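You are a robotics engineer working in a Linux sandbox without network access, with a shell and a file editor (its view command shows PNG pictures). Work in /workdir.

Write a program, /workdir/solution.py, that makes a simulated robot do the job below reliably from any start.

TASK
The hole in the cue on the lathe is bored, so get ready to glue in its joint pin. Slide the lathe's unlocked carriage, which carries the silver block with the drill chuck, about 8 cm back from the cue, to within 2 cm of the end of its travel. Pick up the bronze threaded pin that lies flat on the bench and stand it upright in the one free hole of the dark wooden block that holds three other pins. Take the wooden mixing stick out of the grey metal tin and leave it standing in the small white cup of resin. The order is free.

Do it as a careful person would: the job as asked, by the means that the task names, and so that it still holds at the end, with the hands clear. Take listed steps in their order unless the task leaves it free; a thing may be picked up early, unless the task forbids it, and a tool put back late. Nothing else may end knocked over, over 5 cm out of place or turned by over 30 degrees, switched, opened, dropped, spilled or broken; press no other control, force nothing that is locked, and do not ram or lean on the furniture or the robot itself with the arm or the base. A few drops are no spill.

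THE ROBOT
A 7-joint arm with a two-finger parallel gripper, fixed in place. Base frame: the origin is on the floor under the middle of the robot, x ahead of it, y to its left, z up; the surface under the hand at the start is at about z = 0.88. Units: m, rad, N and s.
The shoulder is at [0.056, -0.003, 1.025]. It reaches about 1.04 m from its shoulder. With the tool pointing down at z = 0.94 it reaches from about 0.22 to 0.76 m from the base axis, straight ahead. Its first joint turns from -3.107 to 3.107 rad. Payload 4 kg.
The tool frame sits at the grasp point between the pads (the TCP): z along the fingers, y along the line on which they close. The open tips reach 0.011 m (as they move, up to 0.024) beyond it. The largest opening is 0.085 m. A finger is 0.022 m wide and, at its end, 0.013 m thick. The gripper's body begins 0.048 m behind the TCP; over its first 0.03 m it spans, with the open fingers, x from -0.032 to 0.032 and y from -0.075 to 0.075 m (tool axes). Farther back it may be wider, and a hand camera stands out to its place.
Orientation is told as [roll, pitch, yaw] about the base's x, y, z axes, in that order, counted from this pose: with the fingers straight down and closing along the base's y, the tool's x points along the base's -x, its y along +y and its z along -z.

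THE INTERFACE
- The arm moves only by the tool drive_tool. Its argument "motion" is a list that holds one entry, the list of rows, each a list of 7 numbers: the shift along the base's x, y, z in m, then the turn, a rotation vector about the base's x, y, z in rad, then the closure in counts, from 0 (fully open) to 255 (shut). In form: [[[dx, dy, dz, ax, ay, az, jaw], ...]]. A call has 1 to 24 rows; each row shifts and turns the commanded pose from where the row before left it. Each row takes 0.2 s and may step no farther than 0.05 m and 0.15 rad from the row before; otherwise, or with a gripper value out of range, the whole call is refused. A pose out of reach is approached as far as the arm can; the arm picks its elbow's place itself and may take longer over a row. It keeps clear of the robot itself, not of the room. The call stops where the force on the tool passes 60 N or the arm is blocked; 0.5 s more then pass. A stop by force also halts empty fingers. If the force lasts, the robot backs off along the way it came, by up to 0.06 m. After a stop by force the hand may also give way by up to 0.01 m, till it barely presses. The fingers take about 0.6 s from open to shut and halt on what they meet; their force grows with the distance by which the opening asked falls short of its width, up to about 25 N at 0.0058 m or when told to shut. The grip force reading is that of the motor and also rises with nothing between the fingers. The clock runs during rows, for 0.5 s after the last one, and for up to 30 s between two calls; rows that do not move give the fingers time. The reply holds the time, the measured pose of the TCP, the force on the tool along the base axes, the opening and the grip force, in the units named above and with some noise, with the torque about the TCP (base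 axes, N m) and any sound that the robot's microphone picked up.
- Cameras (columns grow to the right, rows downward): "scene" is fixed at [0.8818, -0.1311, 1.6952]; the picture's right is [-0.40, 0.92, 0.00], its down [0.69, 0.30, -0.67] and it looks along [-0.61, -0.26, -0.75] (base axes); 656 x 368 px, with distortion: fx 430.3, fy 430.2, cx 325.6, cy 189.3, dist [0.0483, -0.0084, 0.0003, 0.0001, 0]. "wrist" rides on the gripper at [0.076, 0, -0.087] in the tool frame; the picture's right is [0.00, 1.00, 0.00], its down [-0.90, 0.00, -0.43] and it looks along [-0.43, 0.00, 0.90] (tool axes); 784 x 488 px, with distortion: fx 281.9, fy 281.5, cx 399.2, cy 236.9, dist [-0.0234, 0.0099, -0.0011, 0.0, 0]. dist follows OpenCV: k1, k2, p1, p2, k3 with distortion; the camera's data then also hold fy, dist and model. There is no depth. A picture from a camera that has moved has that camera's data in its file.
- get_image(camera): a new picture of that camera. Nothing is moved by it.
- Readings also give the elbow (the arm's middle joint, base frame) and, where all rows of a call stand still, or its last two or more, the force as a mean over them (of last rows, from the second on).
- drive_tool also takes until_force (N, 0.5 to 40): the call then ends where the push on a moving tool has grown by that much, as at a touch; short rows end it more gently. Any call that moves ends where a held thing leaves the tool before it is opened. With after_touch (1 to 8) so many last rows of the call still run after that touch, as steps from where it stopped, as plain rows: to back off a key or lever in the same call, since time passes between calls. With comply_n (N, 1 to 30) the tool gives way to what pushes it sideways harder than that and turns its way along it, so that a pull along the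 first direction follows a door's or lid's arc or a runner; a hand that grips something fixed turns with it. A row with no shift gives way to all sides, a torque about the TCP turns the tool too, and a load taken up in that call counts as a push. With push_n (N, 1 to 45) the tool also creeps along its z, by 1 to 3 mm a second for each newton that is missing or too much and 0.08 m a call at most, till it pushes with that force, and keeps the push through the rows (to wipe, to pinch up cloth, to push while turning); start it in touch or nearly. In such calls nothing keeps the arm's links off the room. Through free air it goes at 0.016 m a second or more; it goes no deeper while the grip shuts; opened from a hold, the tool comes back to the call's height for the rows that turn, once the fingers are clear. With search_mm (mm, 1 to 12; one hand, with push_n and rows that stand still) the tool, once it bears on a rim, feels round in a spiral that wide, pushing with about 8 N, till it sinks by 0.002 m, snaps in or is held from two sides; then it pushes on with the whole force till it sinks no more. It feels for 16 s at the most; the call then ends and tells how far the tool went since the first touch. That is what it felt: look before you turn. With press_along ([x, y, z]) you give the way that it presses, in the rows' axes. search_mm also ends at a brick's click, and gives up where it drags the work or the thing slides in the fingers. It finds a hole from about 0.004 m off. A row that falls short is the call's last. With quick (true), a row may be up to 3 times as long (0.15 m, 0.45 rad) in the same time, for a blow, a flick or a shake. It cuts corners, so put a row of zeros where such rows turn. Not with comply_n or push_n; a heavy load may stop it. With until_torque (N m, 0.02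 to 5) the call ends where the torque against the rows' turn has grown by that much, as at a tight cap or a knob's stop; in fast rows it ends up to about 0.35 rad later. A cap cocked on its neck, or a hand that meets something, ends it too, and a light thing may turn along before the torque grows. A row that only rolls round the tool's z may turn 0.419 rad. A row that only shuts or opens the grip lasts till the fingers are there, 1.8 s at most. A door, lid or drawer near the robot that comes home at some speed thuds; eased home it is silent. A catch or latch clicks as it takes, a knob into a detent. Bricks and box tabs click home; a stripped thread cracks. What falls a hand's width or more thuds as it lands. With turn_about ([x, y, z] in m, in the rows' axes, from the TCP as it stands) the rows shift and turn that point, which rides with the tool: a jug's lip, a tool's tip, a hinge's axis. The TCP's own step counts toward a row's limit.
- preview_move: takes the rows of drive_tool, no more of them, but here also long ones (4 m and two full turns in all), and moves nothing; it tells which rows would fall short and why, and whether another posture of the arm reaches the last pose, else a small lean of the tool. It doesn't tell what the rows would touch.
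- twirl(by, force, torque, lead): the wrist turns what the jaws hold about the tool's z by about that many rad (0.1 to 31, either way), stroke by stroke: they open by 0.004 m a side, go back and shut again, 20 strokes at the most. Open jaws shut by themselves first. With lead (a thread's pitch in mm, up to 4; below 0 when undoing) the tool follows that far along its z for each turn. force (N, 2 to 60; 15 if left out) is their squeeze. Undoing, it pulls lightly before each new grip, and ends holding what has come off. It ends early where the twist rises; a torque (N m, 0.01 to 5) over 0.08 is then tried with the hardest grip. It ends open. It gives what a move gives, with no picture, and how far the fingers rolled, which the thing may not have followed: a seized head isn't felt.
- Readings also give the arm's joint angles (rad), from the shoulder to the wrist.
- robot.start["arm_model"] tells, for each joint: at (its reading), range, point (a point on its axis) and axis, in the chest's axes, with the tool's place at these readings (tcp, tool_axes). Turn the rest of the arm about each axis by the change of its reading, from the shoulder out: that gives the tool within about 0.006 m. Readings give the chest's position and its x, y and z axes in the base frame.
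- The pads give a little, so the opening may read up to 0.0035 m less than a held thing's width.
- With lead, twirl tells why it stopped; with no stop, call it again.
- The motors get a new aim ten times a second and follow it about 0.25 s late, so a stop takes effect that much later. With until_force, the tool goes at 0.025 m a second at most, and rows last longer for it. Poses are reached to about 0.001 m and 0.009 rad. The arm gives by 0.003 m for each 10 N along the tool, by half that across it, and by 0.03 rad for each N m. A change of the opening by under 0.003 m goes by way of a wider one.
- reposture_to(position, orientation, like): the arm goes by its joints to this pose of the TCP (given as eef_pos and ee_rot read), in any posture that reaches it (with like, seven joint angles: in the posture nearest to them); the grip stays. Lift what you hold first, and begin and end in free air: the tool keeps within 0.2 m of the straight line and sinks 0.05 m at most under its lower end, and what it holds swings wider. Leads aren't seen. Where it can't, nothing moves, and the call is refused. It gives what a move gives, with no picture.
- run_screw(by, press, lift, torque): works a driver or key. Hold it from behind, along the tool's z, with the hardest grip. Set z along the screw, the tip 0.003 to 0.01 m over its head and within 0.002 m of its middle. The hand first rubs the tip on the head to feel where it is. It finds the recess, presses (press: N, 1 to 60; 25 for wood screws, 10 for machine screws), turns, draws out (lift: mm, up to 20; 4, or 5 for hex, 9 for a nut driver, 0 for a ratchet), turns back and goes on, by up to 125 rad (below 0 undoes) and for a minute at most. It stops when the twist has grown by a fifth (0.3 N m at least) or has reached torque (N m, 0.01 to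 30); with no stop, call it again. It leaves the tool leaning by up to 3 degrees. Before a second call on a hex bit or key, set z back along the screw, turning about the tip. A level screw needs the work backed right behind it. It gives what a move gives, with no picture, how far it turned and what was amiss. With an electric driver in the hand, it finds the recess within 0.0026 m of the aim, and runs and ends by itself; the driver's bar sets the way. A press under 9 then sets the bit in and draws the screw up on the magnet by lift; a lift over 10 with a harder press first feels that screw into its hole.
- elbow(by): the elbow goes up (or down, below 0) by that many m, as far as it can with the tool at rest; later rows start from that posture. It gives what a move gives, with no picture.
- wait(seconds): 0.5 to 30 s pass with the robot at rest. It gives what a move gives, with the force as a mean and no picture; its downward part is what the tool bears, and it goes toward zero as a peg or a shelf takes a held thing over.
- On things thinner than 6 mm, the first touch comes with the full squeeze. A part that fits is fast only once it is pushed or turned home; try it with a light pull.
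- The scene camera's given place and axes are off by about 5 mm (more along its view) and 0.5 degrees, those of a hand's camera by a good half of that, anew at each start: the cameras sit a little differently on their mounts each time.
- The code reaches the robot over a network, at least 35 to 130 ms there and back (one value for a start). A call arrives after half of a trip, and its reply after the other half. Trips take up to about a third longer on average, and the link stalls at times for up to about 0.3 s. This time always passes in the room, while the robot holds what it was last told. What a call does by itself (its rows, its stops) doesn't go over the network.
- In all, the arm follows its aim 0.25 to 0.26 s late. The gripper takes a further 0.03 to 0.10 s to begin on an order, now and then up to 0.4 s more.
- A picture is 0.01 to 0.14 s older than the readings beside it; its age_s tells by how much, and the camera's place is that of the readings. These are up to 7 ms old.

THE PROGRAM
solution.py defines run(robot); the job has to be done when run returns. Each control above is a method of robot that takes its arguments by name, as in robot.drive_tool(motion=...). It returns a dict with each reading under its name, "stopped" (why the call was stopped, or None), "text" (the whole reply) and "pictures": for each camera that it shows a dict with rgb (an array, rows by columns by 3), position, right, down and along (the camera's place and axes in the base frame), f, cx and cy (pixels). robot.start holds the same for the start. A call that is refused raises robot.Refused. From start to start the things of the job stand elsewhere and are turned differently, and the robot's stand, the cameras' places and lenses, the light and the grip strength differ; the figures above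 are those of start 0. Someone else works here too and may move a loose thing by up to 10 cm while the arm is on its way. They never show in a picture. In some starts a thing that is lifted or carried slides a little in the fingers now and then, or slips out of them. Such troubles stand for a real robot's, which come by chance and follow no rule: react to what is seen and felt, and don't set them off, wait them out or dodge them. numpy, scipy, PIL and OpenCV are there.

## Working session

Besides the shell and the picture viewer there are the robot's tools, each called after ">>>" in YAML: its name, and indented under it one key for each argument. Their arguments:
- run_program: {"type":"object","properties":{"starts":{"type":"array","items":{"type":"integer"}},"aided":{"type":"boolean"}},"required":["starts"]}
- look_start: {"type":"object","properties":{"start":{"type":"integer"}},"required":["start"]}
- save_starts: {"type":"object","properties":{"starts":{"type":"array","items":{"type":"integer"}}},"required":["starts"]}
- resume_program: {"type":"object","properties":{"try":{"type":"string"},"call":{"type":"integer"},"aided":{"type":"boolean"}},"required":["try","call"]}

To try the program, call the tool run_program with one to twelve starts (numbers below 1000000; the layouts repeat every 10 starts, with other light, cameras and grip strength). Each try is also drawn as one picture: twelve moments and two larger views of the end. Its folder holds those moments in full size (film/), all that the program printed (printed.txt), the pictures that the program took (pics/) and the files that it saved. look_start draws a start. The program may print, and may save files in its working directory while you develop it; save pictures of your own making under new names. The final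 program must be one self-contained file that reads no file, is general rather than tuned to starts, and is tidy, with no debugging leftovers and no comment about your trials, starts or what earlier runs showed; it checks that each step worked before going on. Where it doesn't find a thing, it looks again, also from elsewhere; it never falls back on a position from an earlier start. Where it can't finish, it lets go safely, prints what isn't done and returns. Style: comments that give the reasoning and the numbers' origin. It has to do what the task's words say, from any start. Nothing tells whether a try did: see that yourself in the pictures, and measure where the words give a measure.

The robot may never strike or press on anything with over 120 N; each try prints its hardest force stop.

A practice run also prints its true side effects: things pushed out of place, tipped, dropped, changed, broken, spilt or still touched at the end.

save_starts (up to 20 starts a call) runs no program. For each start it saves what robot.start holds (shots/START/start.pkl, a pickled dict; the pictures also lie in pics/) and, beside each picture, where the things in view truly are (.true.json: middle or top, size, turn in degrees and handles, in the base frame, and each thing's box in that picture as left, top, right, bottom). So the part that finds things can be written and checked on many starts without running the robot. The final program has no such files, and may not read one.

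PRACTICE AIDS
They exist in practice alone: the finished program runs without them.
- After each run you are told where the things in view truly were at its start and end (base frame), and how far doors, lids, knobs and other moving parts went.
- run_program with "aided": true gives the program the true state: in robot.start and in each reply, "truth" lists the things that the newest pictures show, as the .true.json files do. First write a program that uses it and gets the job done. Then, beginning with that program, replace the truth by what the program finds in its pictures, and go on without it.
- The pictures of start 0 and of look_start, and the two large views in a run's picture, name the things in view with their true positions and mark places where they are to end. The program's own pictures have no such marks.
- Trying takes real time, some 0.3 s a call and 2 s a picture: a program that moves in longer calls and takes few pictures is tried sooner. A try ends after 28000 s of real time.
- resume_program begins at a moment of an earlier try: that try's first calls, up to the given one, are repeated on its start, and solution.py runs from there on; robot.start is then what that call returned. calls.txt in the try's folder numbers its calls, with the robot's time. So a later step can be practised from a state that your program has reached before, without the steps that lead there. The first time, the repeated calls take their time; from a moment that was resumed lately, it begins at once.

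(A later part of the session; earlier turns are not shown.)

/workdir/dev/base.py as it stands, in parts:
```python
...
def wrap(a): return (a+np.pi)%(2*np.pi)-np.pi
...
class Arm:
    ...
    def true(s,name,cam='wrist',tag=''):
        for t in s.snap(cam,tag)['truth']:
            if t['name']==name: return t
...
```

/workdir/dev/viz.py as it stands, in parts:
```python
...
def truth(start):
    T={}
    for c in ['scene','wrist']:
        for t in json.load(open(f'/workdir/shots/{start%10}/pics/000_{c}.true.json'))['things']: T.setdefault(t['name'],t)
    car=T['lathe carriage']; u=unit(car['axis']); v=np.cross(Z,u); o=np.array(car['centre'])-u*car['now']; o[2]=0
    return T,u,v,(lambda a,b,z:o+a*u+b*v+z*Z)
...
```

```bash
cd /workdir; cat dev/kin.py; cat dev/t_cal2.py; cat dev/exp_stick.py
```

```text
import sys; sys.path.insert(0,'/workdir/dev')
from viz import *
S0=np.array([0.06,0,1.0248]); A_,B_,C_=0.4208,0.3143,0.3095
LO=np.array([-3.054,-2.199,-3.054,0.035,-3.054,-2.042,-3.054]); HI=np.array([3.054,2.199,3.054,2.531,3.054,2.042,3.054])
def ang(a,b,n): return np.arctan2((np.cross(a,b)*n).sum(-1),(a*b).sum(-1))
def nrm(a): return a/np.linalg.norm(a,axis=-1,keepdims=True)
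def postures(p,R,psi=np.radians(np.arange(-60,61,10))+1e-3):
    W=p-C_*R[:,2]; d=np.linalg.norm(W-S0); e=(W-S0)/d
    cq=(d*d-A_*A_-B_*B_)/(2*A_*B_)
    if abs(cq)>=1: return None
    ca=(A_*A_+d*d-B_*B_)/(2*A_*d); side=unit(np.cross(Z,e)); up=np.cross(e,side)
    upper=ca*e+np.sqrt(1-ca*ca)*(np.cos(psi)[:,None]*up+np.sin(psi)[:,None]*side)
    fore=(W-S0-A_*upper)/B_; n=nrm(np.cross(upper,fore)); m=nrm(np.cross(fore,R[:,2])); a2=nrm(np.cross(Z,upper))
    q=np.stack([np.arctan2(upper[:,1],upper[:,0]),np.arccos(upper[:,2]),ang(a2,n,-upper),0*psi+np.arccos(cq),ang(n,m,-fore),np.arccos(fore@R[:,2]),ang(m,-R[:,1],-R[:,2])],1)
    return q,psi
def margin(p,R):
    r=postures(p,R)
    if r is None: return -9,None,None
    q,psi=r; m=np.minimum(q-LO,HI-q)[:,3:].min(1); k=np.argmax(np.minimum(m,0.4)-0.1*abs(psi)); return m[k],q[k],psi[k]
if __name__=='__main__':
    print(postures(np.array([0.2445,-0.2858,1.1564]),R0,np.array([1e-3]))[0],'[-0.984, 0.063, 0.019, 1.44, -0.002, 1.639, -2.14]')
    for i in (0,1,2,3,6,9):
        T,u,v,L=truth(i); a=math.atan2(u[1],u[0]); print('layout',i)
        for th in (45,35):
          for h in (90,-90):
            R=tool(a+np.radians(h),-np.radians(th)); print('  pick',th,h,[(round(m,2),q is not None and q[3:].round(1).tolist(),ps and round(np.degrees(ps))) for m,q,ps in [margin(L(-0.598,0.031,z)-0.02*R[:,2],R) for z in (0.885,0.97)]])
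          print('  ins',90-th,[(h,round(min(margin(L(-0.399,0.009,z)-0.02*tool(a+np.radians(h),np.radians(90-th))[:,2],tool(a+np.radians(h),np.radians(90-th)))[0] for z in (0.94,1.0)),2)) for h in (90,120,150,180,210,240,270)])
        print('  carr',[(h,pi,round(min(margin(L(uu,-0.011,z),tool(a+np.radians(h),np.radians(pi)))[0] for uu,z in ((0.05,1.065),(0.03,1.13),(-0.05,1.13))),2)) for h,pi in ((180,0),(180,-20),(180,-30),(180,-40),(180,-50),(0,20),(0,30),(0,40))])
        print('  stick',[(h,pi,round(min(margin(L(-0.308,-0.225,z),tool(a+np.radians(h),np.radians(pi)))[0] for z in (1.01,1.10)),2)) for h,pi in ((0,0),(180,0),(90,0),(90,-15),(90,-30),(90,-40),(-90,15),(-90,30),(-90,40))])
import sys; sys.path.insert(0,'dev')
from viz import *
from scipy.optimize import least_squares
import time
S=[s for s in pickle.load(open(sys.argv[1],'rb')) if s['cam']=='wrist']
T,u,v,L=truth(int(sys.argv[2]))
pics=[]
MT=np.array([[0,1,0],[-0.9026,0,-0.4305],[-0.4305,0,0.9026]])
for s in S:
    c=dict(s['pic']); c['position']=s['p']+s['R']@[0.076,0,-0.0873]; c['right'],c['down'],c['along']=MT@s['R'].T; pics.append(c)
def fix(c,x):
    c=dict(c); M=camR(c); c['position']=c['position']+x[:3]@M
    M=Rot.from_rotvec(x[3:6]).as_matrix()@M; c['right'],c['down'],c['along']=M; return c
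def rays(c,uv):
    K=np.array([[c['f'],0,c['cx']],[0,c['fy'],c['cy']],[0,0,1]])
    n=cv2.undistortPoints(np.asarray(uv,float).reshape(-1,1,2),K,np.array(c['dist'],float)).reshape(-1,2)
    return np.c_[n,np.ones(len(n))]@camR(c)
def onplane(c,uv,z):
    r=rays(c,uv); return c['position']+r*((z-c['position'][2])/r[:,2])[:,None]
x=np.zeros(7); x[6]=0.88
res=0.001; o=L(-0.5,0,0)
for it in range(3):
    a=(-0.25,0.25); 
    G=[];V=[]
    for c in pics:
        c=fix(c,x); A,B=np.meshgrid(np.arange(*a,res),np.arange(*a,res))
        uv=project(c,o+np.stack([A,B,0*A+x[6]],-1)).astype(np.float32)
        g=cv2.remap(cv2.cvtColor(c['rgb'],cv2.COLOR_RGB2GRAY).astype(np.float32),uv[...,0],uv[...,1],cv2.INTER_CUBIC)
        g=np.log(g.clip(5)); g=cv2.GaussianBlur(g,(0,0),1.0)-cv2.GaussianBlur(g,(0,0),5)
        G.append(g); V.append((uv[...,0]>5)&(uv[...,0]<778)&(uv[...,1]>5)&(uv[...,1]<275))
    M=[];h=20;s=12 if it==0 else 4
    for i in range(len(pics)):
      for j in range(i+1,len(pics)):
        for y in range(40,460,30):
          for xx in range(40,460,30):
            if not(V[i][y-h:y+h+1,xx-h:xx+h+1].all() and V[j][y-h-s:y+h+s+1,xx-h-s:xx+h+s+1].all()): continue
            r=cv2.matchTemplate(G[j][y-h-s:y+h+s+1,xx-h-s:xx+h+s+1],G[i][y-h:y+h+1,xx-h:xx+h+1],cv2.TM_CCOEFF_NORMED)
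            _,m,_,(px,py)=cv2.minMaxLoc(r)
            if m<0.75 or min(px,py)==0 or max(px,py)==2*s: continue
            q=r[py-1:py+2,px-1:px+2].astype(float)
            H=-np.array([[q[1,0]+q[1,2]-2*m,(q[2,2]+q[0,0]-q[0,2]-q[2,0])/4],[(q[2,2]+q[0,0]-q[0,2]-q[2,0])/4,q[0,1]+q[2,1]-2*m]])
            if np.linalg.eigvalsh(H)[0]<0.015: continue
            d=np.linalg.solve(H,[(q[1,2]-q[1,0])/2,(q[2,1]-q[0,1])/2])+[px-s,py-s]
            P=o+[a[0]+xx*res,a[0]+y*res,x[6]]; Q=P+[d[0]*res,d[1]*res,0]
            M.append((i,j,*project(fix(pics[i],x),P),*project(fix(pics[j],x),Q)))
    M=np.array(M)
    def resid(x):
        out=np.zeros((len(M),2))
        for k,c in enumerate(pics):
            c=fix(c,x)
            m=M[:,0]==k
            if m.any(): out[m]+=onplane(c,M[m,2:4],x[6])[:,:2]
            m=M[:,1]==k
            if m.any(): out[m]-=onplane(c,M[m,4:6],x[6])[:,:2]
        return out.ravel()*1000
    r0=np.median(np.abs(resid(x)))
    x=least_squares(resid,x,loss='cauchy',f_scale=0.3,x_scale=1e-3).x
    r=resid(x).reshape(-1,2)
    print(len(M),r0,np.median(np.abs(r)),x[:3]*1000,np.degrees(x[3:6]),x[6])
for i in range(len(pics)):
    print(i,[ (np.round(np.median(r[(M[:,0]==i)&(M[:,1]==j)],0),2).tolist() if ((M[:,0]==i)&(M[:,1]==j)).sum()>4 else None) for j in range(i+1,len(pics))])
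a=(-0.03,0.03); ims=[grid(rectify(fix(c,x),np.array(T['free hole of the pin block']['top'])*[1,1,0]+0.908*Z,v,u,a,a,0.0002),a,a,0.0002,0.01) for c in pics[:8]]
save('dev/m1.png',np.vstack([np.hstack(ims[:4]),np.hstack(ims[4:8])]))
def run(robot):
    A=Arm(robot); A.jaw=255
    st={}
    def rel(tag,show=True):
        p=A.true('wooden mixing stick',tag=tag); b=[t for t in A.shots[-1]['truth'] if t['name'] in('mixing cup',)][0]
        cup=np.array(b['centre'])*[1,1,0]; C=np.array(p['centre']); y=np.radians(p['yaw']-90); d=np.array([np.cos(y),np.sin(y),0]); t=np.radians(p['tilt'])
        if (C-cup)@d<0: d=-d
        s=d*np.sin(t)+Z*np.cos(t); st.update(cup=cup,C=C,d=d,s=s,t=t)
        if show: print('   ',tag,p['tilt'],p['yaw'],p['foot_top_z'],'foot r',round((C-0.07*s-cup)@d*1000,1),'side',round((C-cup)@np.cross(Z,d)*1000,1),b['centre'],b['tilt'],A.last['width'])
    for lean,fr,back,flat in ((9,0.014,0.0003,0),(10,0.0135,0.0,0),(7,0.014,0.0003,1),(9,0.013,0.0005,1),(41,-0.0125,0.0005,0),(36,-0.011,0.001,0),(38,-0.010,0.001,0)):
        print('VARIANT',lean,fr,back,flat)
        rel('',False)
        if A.last['width']>0.02:
            h=math.atan2(-st['d'][1],-st['d'][0]); R=tool(h,st['t']-np.radians(41))
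            if flat: R=rot(np.cross(Z,st['d']),st['t'])@tool(h-np.pi/2,0)
            G=st['C']+0.05*st['s']-0.012*R[:,2]
            A.move(G-0.06*R[:,2],R,quiet=True); A.move(G,R,step=0.01,quiet=True); A.grip(255); rel('regrip')
        sh=st['s']@A.R; foot=(st['C']-0.07*st['s']-A.p)@A.R; d=st['d']; cup=st['cup']
        R=rot(np.cross(Z,d),np.radians(lean)-st['t'])@A.R
        A.move(cup+0.89*Z+0.5*fr*d-R@foot,R,quiet=True,pivot=foot,turn=0.05)
        A.fine(cup+0.888*Z+fr*d-R@foot,R)
        A.move(A.p-0.008*Z,step=0.001,until_force=1.2,quiet=True)
        if back: A.move(A.p+back*Z,quiet=True)
        rel('floor')
        for j in ((240,230,220,205) if flat else (205,)): A.grip(j)
        rel('open'); A.grip(170)
        A.move(A.p-0.06*A.R[:,2],step=0.01,quiet=True); robot.wait(seconds=10); rel('end')
```

View /workdir/start0/pics/000_scene.png

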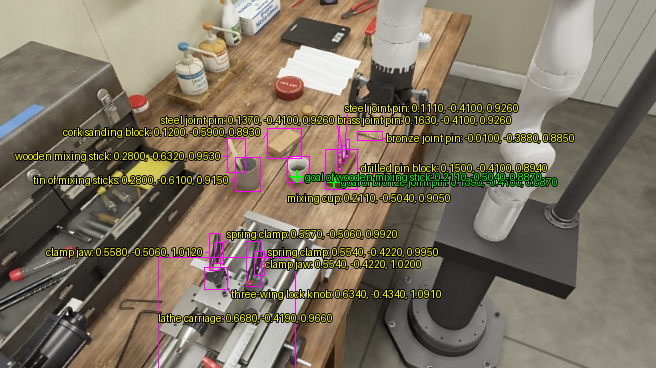

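View /workdir/dev/all_wrist_a.png

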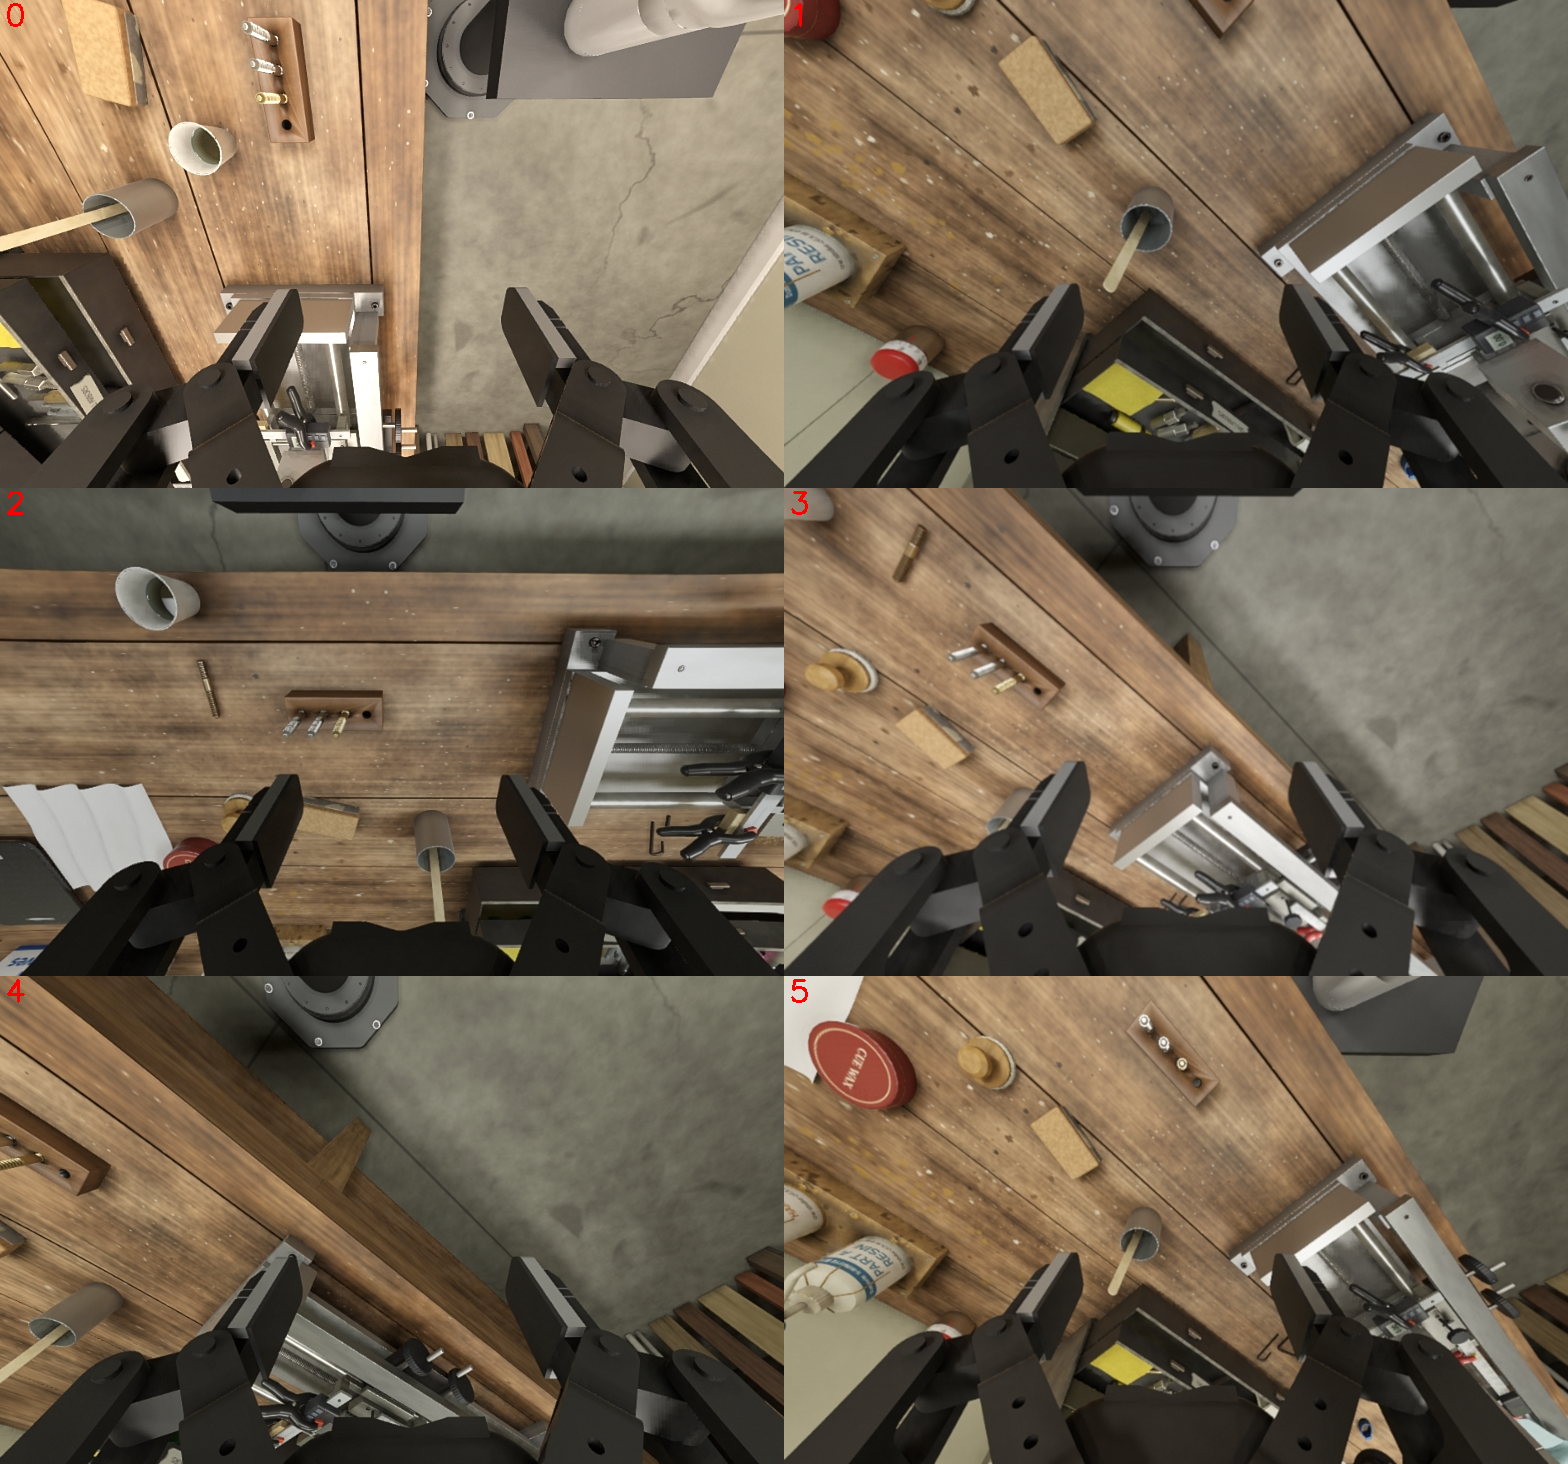

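```bash
cd /workdir; python -c "
import json
for c in ['scene','wrist']:
    d=json.load(open('shots/0/pics/000_%s.true.json'%c))
    print([k for k in d])
    for t in d['things']: print(t)
"; cat shots/0/pics/000_wrist.json
```

```text
['time_s', 'things']
{'name': 'lathe carriage', 'centre': [0.668, -0.419, 0.966], 'moves': 'slides', 'axis': [1.0, 0.0, 0.0], 'now': 0.08, 'shut_open': [0.0, 0.11], 'box': [158, 257, 295, 381]}
{'name': 'bronze joint pin', 'centre': [-0.01, -0.388, 0.885], 'size': [0.009, 0.009, 0.076], 'yaw': 0.0, 'tilt': 90, 'foot_top_z': [0.88, 0.889], 'box': [357, 131, 382, 140]}
{'name': 'free hole of the pin block', 'top': [0.189, -0.41, 0.887], 'size': [0.011, 0.011], 'yaw': -90.0}
{'name': 'wooden mixing stick', 'centre': [0.28, -0.632, 0.953], 'size': [0.012, 0.002, 0.14], 'yaw': 0.0, 'tilt': 11, 'foot_top_z': [0.884, 1.022], 'box': [227, 138, 245, 172]}
{'name': 'mixing cup', 'centre': [0.211, -0.504, 0.905], 'size': [0.055, 0.054, 0.051], 'yaw': -130.0, 'tilt': 0, 'foot_top_z': [0.88, 0.931], 'box': [287, 156, 309, 182]}
{'name': 'brass joint pin', 'centre': [0.163, -0.41, 0.926], 'size': [0.009, 0.009, 0.076], 'yaw': -90.0, 'tilt': 0, 'foot_top_z': [0.888, 0.964], 'box': [337, 152, 341, 170]}
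{'name': 'steel joint pin', 'centre': [0.137, -0.41, 0.926], 'size': [0.009, 0.009, 0.076], 'yaw': -90.0, 'tilt': 0, 'foot_top_z': [0.888, 0.964], 'box': [341, 145, 345, 162]}
{'name': 'steel joint pin', 'centre': [0.111, -0.41, 0.926], 'size': [0.009, 0.009, 0.076], 'yaw': -90.0, 'tilt': 0, 'foot_top_z': [0.888, 0.964], 'box': [345, 139, 349, 157]}
{'name': 'drilled pin block', 'centre': [0.15, -0.41, 0.894], 'size': [0.044, 0.116, 0.028], 'yaw': -90.0, 'tilt': 0, 'foot_top_z': [0.88, 0.908], 'box': [325, 149, 357, 189]}
{'name': 'clamp jaw', 'centre': [0.554, -0.422, 1.02], 'moves': 'turns', 'axis': [0.29, -0.96, 0.0], 'pivot': [0.555, -0.422, 1.008], 'now': -0.3, 'shut_open': [-25.0, 20.0], 'box': [246, 241, 261, 286]}
{'name': 'spring clamp', 'centre': [0.554, -0.422, 0.995], 'size': [0.085, 0.01, 0.017], 'yaw': -163.0, 'tilt': 0, 'foot_top_z': [0.987, 1.004], 'box': [254, 251, 264, 275]}
{'name': 'clamp jaw', 'centre': [0.558, -0.506, 1.012], 'moves': 'turns', 'axis': [0.39, -0.92, 0.0], 'pivot': [0.558, -0.506, 1.002], 'now': -0.9, 'shut_open': [-23.0, 20.0], 'box': [209, 233, 220, 270]}
{'name': 'tin of mixing sticks', 'centre': [0.28, -0.61, 0.915], 'size': [0.054, 0.054, 0.07], 'yaw': -90.0, 'tilt': 0, 'foot_top_z': [0.88, 0.95], 'box': [235, 157, 260, 191]}
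{'name': 'spring clamp', 'centre': [0.557, -0.506, 0.992], 'size': [0.072, 0.009, 0.014], 'yaw': -157.0, 'tilt': 0, 'foot_top_z': [0.985, 0.999], 'box': [214, 242, 223, 263]}
{'name': 'cork sanding block', 'centre': [0.12, -0.59, 0.893], 'size': [0.09, 0.048, 0.026], 'yaw': -15.0, 'tilt': 0, 'foot_top_z': [0.88, 0.906], 'box': [267, 128, 301, 158]}
{'name': 'three-wing lock knob', 'centre': [0.634, -0.434, 1.091], 'handles': [[0.634, -0.434, 1.093]], 'moves': 'turns', 'axis': [0.0, 0.0, 1.0], 'pivot': [0.634, -0.434, 1.073], 'now': 0.0, 'shut_open': [0.0, 120.0], 'box': [204, 267, 227, 289]}
['time_s', 'things']
{'name': 'lathe carriage', 'centre': [0.668, -0.419, 0.966], 'moves': 'slides', 'axis': [1.0, 0.0, 0.0], 'now': 0.08, 'shut_open': [0.0, 0.11], 'box': [261, 408, 396, 471]}
{'name': 'bronze joint pin', 'centre': [-0.01, -0.388, 0.885], 'size': [0.009, 0.009, 0.076], 'yaw': 0.0, 'tilt': 90, 'foot_top_z': [0.88, 0.889]}
{'name': 'free hole of the pin block', 'top': [0.189, -0.41, 0.887], 'size': [0.011, 0.011], 'yaw': -90.0}
{'name': 'wooden mixing stick', 'centre': [0.28, -0.632, 0.953], 'size': [0.012, 0.002, 0.14], 'yaw': 0.0, 'tilt': 11, 'foot_top_z': [0.884, 1.022], 'box': [-12, 202, 128, 252]}
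{'name': 'mixing cup', 'centre': [0.211, -0.504, 0.905], 'size': [0.055, 0.054, 0.051], 'yaw': -130.0, 'tilt': 0, 'foot_top_z': [0.88, 0.931], 'box': [168, 122, 237, 175]}
{'name': 'brass joint pin', 'centre': [0.163, -0.41, 0.926], 'size': [0.009, 0.009, 0.076], 'yaw': -90.0, 'tilt': 0, 'foot_top_z': [0.888, 0.964], 'box': [255, 92, 288, 104]}
{'name': 'steel joint pin', 'centre': [0.137, -0.41, 0.926], 'size': [0.009, 0.009, 0.076], 'yaw': -90.0, 'tilt': 0, 'foot_top_z': [0.888, 0.964], 'box': [248, 58, 284, 76]}
{'name': 'steel joint pin', 'centre': [0.111, -0.41, 0.926], 'size': [0.009, 0.009, 0.076], 'yaw': -90.0, 'tilt': 0, 'foot_top_z': [0.888, 0.964], 'box': [241, 20, 279, 47]}
{'name': 'drilled pin block', 'centre': [0.15, -0.41, 0.894], 'size': [0.044, 0.116, 0.028], 'yaw': -90.0, 'tilt': 0, 'foot_top_z': [0.88, 0.908], 'box': [246, 16, 315, 143]}
{'name': 'clamp jaw', 'centre': [0.554, -0.422, 1.02], 'moves': 'turns', 'axis': [0.29, -0.96, 0.0], 'pivot': [0.555, -0.422, 1.008], 'now': -0.3, 'shut_open': [-25.0, 20.0], 'box': [276, 410, 315, 450]}
{'name': 'spring clamp', 'centre': [0.554, -0.422, 0.995], 'size': [0.085, 0.01, 0.017], 'yaw': -163.0, 'tilt': 0, 'foot_top_z': [0.987, 1.004], 'box': [286, 386, 316, 426]}
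{'name': 'clamp jaw', 'centre': [0.558, -0.506, 1.012], 'moves': 'turns', 'axis': [0.39, -0.92, 0.0], 'pivot': [0.558, -0.506, 1.002], 'now': -0.9, 'shut_open': [-23.0, 20.0]}
{'name': 'tin of mixing sticks', 'centre': [0.28, -0.61, 0.915], 'size': [0.054, 0.054, 0.07], 'yaw': -90.0, 'tilt': 0, 'foot_top_z': [0.88, 0.95], 'box': [82, 178, 178, 239]}
{'name': 'spring clamp', 'centre': [0.557, -0.506, 0.992], 'size': [0.072, 0.009, 0.014], 'yaw': -157.0, 'tilt': 0, 'foot_top_z': [0.985, 0.999]}
{'name': 'cork sanding block', 'centre': [0.12, -0.59, 0.893], 'size': [0.09, 0.048, 0.026], 'yaw': -15.0, 'tilt': 0, 'foot_top_z': [0.88, 0.906], 'box': [59, -11, 148, 107]}
{'name': 'three-wing lock knob', 'centre': [0.634, -0.434, 1.091], 'handles': [[0.634, -0.434, 1.093]], 'moves': 'turns', 'axis': [0.0, 0.0, 1.0], 'pivot': [0.634, -0.434, 1.073], 'now': 0.0, 'shut_open': [0.0, 120.0]}
{"position": [0.1689, -0.2867, 1.2438], "right": [-0.0003, 1.0, 0.0026], "down": [0.9031, -0.0008, 0.4294], "along": [0.4294, 0.0024, -0.9031], "f": 281.9, "cx": 399.2, "cy": 236.9, "fy": 281.5, "dist": [-0.0234, 0.0099, -0.0011, 0.0, 0], "model": "radial", "age_s": 0.071}
```

```bash
cd /workdir; cat > dev/tab3.py <<'E'
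import sys; sys.path.insert(0,'dev')
from viz import *
for i in range(20):
    s=pickle.load(open(f'shots/{i}/start.pkl','rb')); T,u,v,L=truth(i)
    p=np.array(s['eef_pos']); a0=math.atan2(p[1],p[0])
    f=lambda q:'(%4.0f,%.2f)'%(np.degrees(wrap(math.atan2(q[1],q[0])-a0)),np.hypot(q[0],q[1]))
    print(i,'a0 %4.0f r %.2f z %.2f'%(np.degrees(a0),np.hypot(*p[:2]),p[2]),s['ee_rot'],'q7',s['joint angles'][6],'pin',f(L(-.598,.031,0)),'hole',f(L(-.399,.009,0)),'tin',f(L(-.308,-.191,0)),'cup',f(T['mixing cup']['centre']) if 'mixing cup' in T else None,'blk',f(L(.057,-.009,0)))
print(s.keys()); print(s['arm_model'])
E
python dev/tab3.py
```

```text
0 a0  -49 r 0.38 z 1.16 [0.0, 0.0, 0.0] q7 -2.14 pin ( -42,0.39) hole ( -16,0.45) tin ( -16,0.67) cup ( -18,0.55) blk (  16,0.77)
1 a0  -35 r 0.46 z 1.13 [0.0, 0.0, 0.0] q7 -2.342 pin ( -46,0.36) hole ( -12,0.31) tin (  -1,0.52) cup ( -55,0.43) blk (  44,0.55)
2 a0   20 r 0.38 z 1.13 [-0.002, 0.0, 0.0] q7 2.726 pin ( -36,0.40) hole (  -8,0.42) tin (  -4,0.64) cup ( -42,0.30) blk (  32,0.69)
3 a0    6 r 0.38 z 1.17 [0.0, 0.0, 0.0] q7 2.419 pin ( -52,0.39) hole ( -26,0.45) tin ( -26,0.67) cup ( -65,0.42) blk (   6,0.77)
4 a0   30 r 0.46 z 1.13 [0.0, 0.0, 0.0] q7 2.505 pin ( -76,0.39) hole ( -50,0.45) tin ( -50,0.67) cup ( -73,0.49) blk ( -18,0.77)
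5 a0  -41 r 0.38 z 1.19 [0.0, 0.0, 0.0] q7 -2.274 pin ( -40,0.36) hole (  -6,0.31) tin (   5,0.52) cup ( -37,0.28) blk (  50,0.55)
6 a0   64 r 0.38 z 1.20 [0.0, 0.0, 0.0] q7 1.892 pin ( -58,0.44) hole ( -36,0.52) tin ( -37,0.74) cup ( -62,0.33) blk (  -8,0.84)
7 a0    1 r 0.38 z 1.16 [0.0, 0.0, 0.0] q7 2.421 pin ( -48,0.39) hole ( -22,0.45) tin ( -22,0.67) cup ( -21,0.53) blk (  10,0.77)
8 a0   55 r 0.38 z 1.13 [0.0, 0.0, 0.0] q7 2.035 pin ( -71,0.40) hole ( -43,0.42) tin ( -39,0.64) cup ( -56,0.31) blk (  -4,0.69)
9 a0   17 r 0.38 z 1.24 [0.0, 0.0, 0.0] q7 2.779 pin ( -18,0.49) hole (   3,0.54) tin (   5,0.76) cup ( -27,0.40) blk (  34,0.83)
10 a0  -65 r 0.38 z 1.13 [0.0, 0.0, 0.0] q7 -1.85 pin ( -27,0.39) hole (  -0,0.45) tin (  -0,0.67) cup (  -2,0.55) blk (  31,0.77)
11 a0  -12 r 0.46 z 1.13 [0.0, 0.0, 0.002] q7 -2.761 pin ( -69,0.36) hole ( -35,0.31) tin ( -24,0.52) cup ( -79,0.43) blk (  20,0.55)
12 a0   33 r 0.46 z 1.17 [0.0, 0.0, 0.0] q7 2.482 pin ( -49,0.40) hole ( -21,0.42) tin ( -17,0.64) cup ( -55,0.30) blk (  19,0.69)
13 a0  -41 r 0.38 z 1.18 [0.0, 0.0, 0.0] q7 -2.274 pin (  -6,0.39) hole (  21,0.45) tin (  21,0.67) cup ( -18,0.42) blk (  52,0.77)
14 a0  -43 r 0.38 z 1.13 [0.0, 0.0, 0.0] q7 -2.26 pin (  -4,0.39) hole (  23,0.45) tin (  23,0.67) cup (  -0,0.49) blk (  54,0.77)
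15 a0  -63 r 0.38 z 1.21 [0.0, 0.0, 0.0] q7 -1.833 pin ( -18,0.36) hole (  16,0.31) tin (  27,0.52) cup ( -15,0.28) blk (  72,0.55)
16 a0   22 r 0.38 z 1.13 [0.0, 0.0, 0.0] q7 2.693 pin ( -16,0.44) hole (   6,0.52) tin (   5,0.74) cup ( -20,0.33) blk (  34,0.84)
17 a0   37 r 0.47 z 1.16 [0.0, 0.0, 0.0] q7 2.416 pin ( -84,0.39) hole ( -58,0.45) tin ( -58,0.67) cup ( -57,0.53) blk ( -26,0.77)
18 a0   19 r 0.38 z 1.23 [0.0, 0.0, 0.0] q7 2.756 pin ( -34,0.40) hole (  -6,0.42) tin (  -2,0.64) cup ( -20,0.31) blk (  33,0.69)
19 a0   53 r 0.38 z 1.16 [0.0, 0.0, 0.0] q7 2.073 pin ( -55,0.49) hole ( -33,0.54) tin ( -32,0.76) cup ( -63,0.40) blk (  -3,0.83)
dict_keys(['stopped', 'text', 'time', 'eef_pos', 'ee_rot', 'ft_force', 'wrist_torque', 'width', 'grasp_force', 'joint angles', 'elbow', 'chest position', 'chest axes', 'pictures', 'arm_model'])
{'at': [1.06308, 0.07278, -0.00524, 1.41215, 0.00035, 1.65649, 2.0731], 'range': [[-3.05433, 3.05433], [-2.19911, 2.19911], [-3.05433, 3.05433], [0.03491, 2.53073], [-3.05433, 3.05433], [-2.04204, 2.04204], [-3.05433, 3.05433]], 'point': [[0.06, 0.0, -0.1284], [0.0647, -0.0026, 0.0], [0.0777, 0.0077, 0.2098], [0.0796, 0.0241, 0.4196], [0.174, 0.2092, 0.4375], [0.2246, 0.3018, 0.4466], [0.2245, 0.3019, 0.2791]], 'axis': [[0.0, 0.0, 1.0], [-0.8739, 0.4862, 0.0], [-0.0354, -0.0636, -0.9974], [-0.8764, 0.4815, 0.0004], [-0.4798, -0.8732, -0.0857], [-0.8764, 0.4816, 0.0], [0.0, -0.0001, 1.0]], 'slides': [False, False, False, False, False, False, False], 'tcp': [0.2245, 0.3019, 0.1371], 'tool_axes': [[-1.0, 0.0001, 0.0], [0.0001, 1.0, 0.0001], [0.0, 0.0001, -1.0]]}
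```

```bash
cd /workdir; ls runs/005_start8 runs/005_start8/pics; cat runs/005_start8/calls.txt | cut -c1-200 | head -40
```

```text
runs/005_start8:
calls.txt
film
film.png
pics
printed.txt
shots.pkl
solution.py

runs/005_start8/pics:
000_scene.json
000_scene.png
000_wrist.json
000_wrist.png
007_scene.json
007_scene.png
010_scene.json
010_scene.png
013_scene.json
013_scene.png
016_wrist.json
016_wrist.png
024_wrist.json
024_wrist.png
027_scene.json
027_scene.png
041_scene.json
041_scene.png
043_wrist.json
043_wrist.png
049_wrist.json
049_wrist.png
1 1.3 s drive_tool
2 2.7 s drive_tool
3 8.1 s drive_tool
4 9.0 s drive_tool
5 10.1 s wait
6 10.2 s get_image
7 13.7 s drive_tool
8 14.8 s wait
9 14.9 s get_image
10 16.4 s drive_tool
11 17.5 s wait
12 17.6 s get_image
13 19.4 s drive_tool
14 20.5 s wait
15 20.6 s get_image
16 21.7 s drive_tool
17 22.5 s drive_tool
18 23.3 s drive_tool
19 24.2 s drive_tool
20 26.8 s drive_tool
21 27.9 s wait
22 28.0 s get_image
23 29.2 s wait
24 29.3 s get_image
25 31.0 s drive_tool
26 32.0 s drive_tool
27 33.1 s drive_tool
28 34.1 s drive_tool
29 35.2 s drive_tool
30 36.2 s drive_tool
31 37.2 s drive_tool
32 38.2 s drive_tool
33 39.3 s drive_tool
34 40.3 s drive_tool
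35 41.4 s wait
36 41.5 s get_image
37 42.7 s wait
38 42.8 s get_image
39 43.6 s drive_tool
40 45.7 s drive_tool
```

```bash
cd /workdir; cat > dev/tab3.py <<'E'
import sys; sys.path.insert(0,'dev')
from viz import *
for i in range(20):
    s=pickle.load(open(f'shots/{i}/start.pkl','rb')); T,u,v,L=truth(i)
    c=s['pictures']['scene']; a=np.array(c['along']); p=np.array(c['position']); p=p+a*(0.88-p[2])/a[2]; a0=math.atan2(p[1],p[0])
    f=lambda q:'%4.0f'%(np.degrees(wrap(math.atan2(q[1],q[0])-a0)))
    o=p-L(0,0,0)
    print(i,'a0 %4.0f r %.2f L %.2f %.2f'%(np.degrees(a0),np.hypot(*p[:2]),o@u,o@v),'pin',f(L(-.598,.031,0)),'blk',f(L(.057,-.009,0)), np.round(s['arm_model']['point'][0],3), s['chest position'])
E
python dev/tab3.py
```

```text
0 a0  -63 r 0.47 L -0.37 -0.00 pin  -29 blk   29 [ 0.06   0.    -0.128] [0.0001, -0.0001, 1.0248]
1 a0  -47 r 0.30 L -0.40 0.02 pin  -34 blk   56 [ 0.06   0.    -0.128] [-0.0001, 0.0, 1.0248]
2 a0   -3 r 0.42 L -0.51 -0.01 pin  -13 blk   55 [ 0.06   0.    -0.128] [-0.0, 0.0001, 1.0245]
3 a0  -47 r 0.43 L -0.61 -0.01 pin    1 blk   59 [ 0.06   0.    -0.128] [-0.0, 0.0, 1.0247]
4 a0  -28 r 0.43 L -0.46 0.00 pin  -18 blk   40 [ 0.06   0.    -0.128] [0.0001, -0.0001, 1.0249]
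5 a0  -60 r 0.35 L -0.48 -0.02 pin  -21 blk   69 [ 0.06   0.    -0.128] [-0.0002, 0.0001, 1.0249]
6 a0   15 r 0.60 L -0.49 -0.11 pin  -10 blk   41 [ 0.06   0.    -0.128] [0.0001, 0.0001, 1.0247]
7 a0  -24 r 0.50 L -0.41 -0.05 pin  -22 blk   36 [ 0.06   0.    -0.128] [-0.0002, 0.0001, 1.0248]
8 a0    3 r 0.44 L -0.46 -0.03 pin  -19 blk   49 [ 0.06   0.    -0.128] [0.0001, -0.0, 1.0248]
9 a0   21 r 0.49 L -0.41 0.07 pin  -22 blk   29 [ 0.06   0.    -0.128] [0.0001, -0.0002, 1.0247]
10 a0  -67 r 0.47 L -0.41 -0.01 pin  -24 blk   34 [ 0.06   0.    -0.128] [0.0, -0.0002, 1.0249]
11 a0  -64 r 0.40 L -0.52 -0.06 pin  -17 blk   73 [ 0.06   0.    -0.128] [0.0001, 0.0001, 1.0248]
12 a0   -4 r 0.60 L -0.53 -0.18 pin  -12 blk   56 [ 0.06   0.    -0.128] [0.0, -0.0001, 1.0248]
13 a0  -32 r 0.44 L -0.49 -0.01 pin  -14 blk   44 [ 0.06   0.    -0.128] [0.0001, 0.0, 1.0248]
14 a0  -34 r 0.47 L -0.50 -0.04 pin  -13 blk   45 [ 0.06   0.    -0.128] [0.0001, -0.0001, 1.0247]
15 a0  -62 r 0.38 L -0.50 -0.04 pin  -19 blk   71 [ 0.06   0.    -0.128] [0.0, -0.0, 1.0248]
16 a0   24 r 0.47 L -0.45 0.04 pin  -19 blk   31 [ 0.06   0.    -0.128] [-0.0, -0.0001, 1.0247]
17 a0  -10 r 0.39 L -0.37 0.10 pin  -36 blk   22 [ 0.06   0.    -0.128] [0.0001, 0.0001, 1.0248]
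18 a0    9 r 0.43 L -0.42 -0.01 pin  -25 blk   43 [ 0.06   0.    -0.128] [-0.0001, 0.0002, 1.0248]
19 a0   17 r 0.53 L -0.43 0.01 pin  -19 blk   33 [ 0.06   0.    -0.128] [-0.0, -0.0001, 1.0248]
```

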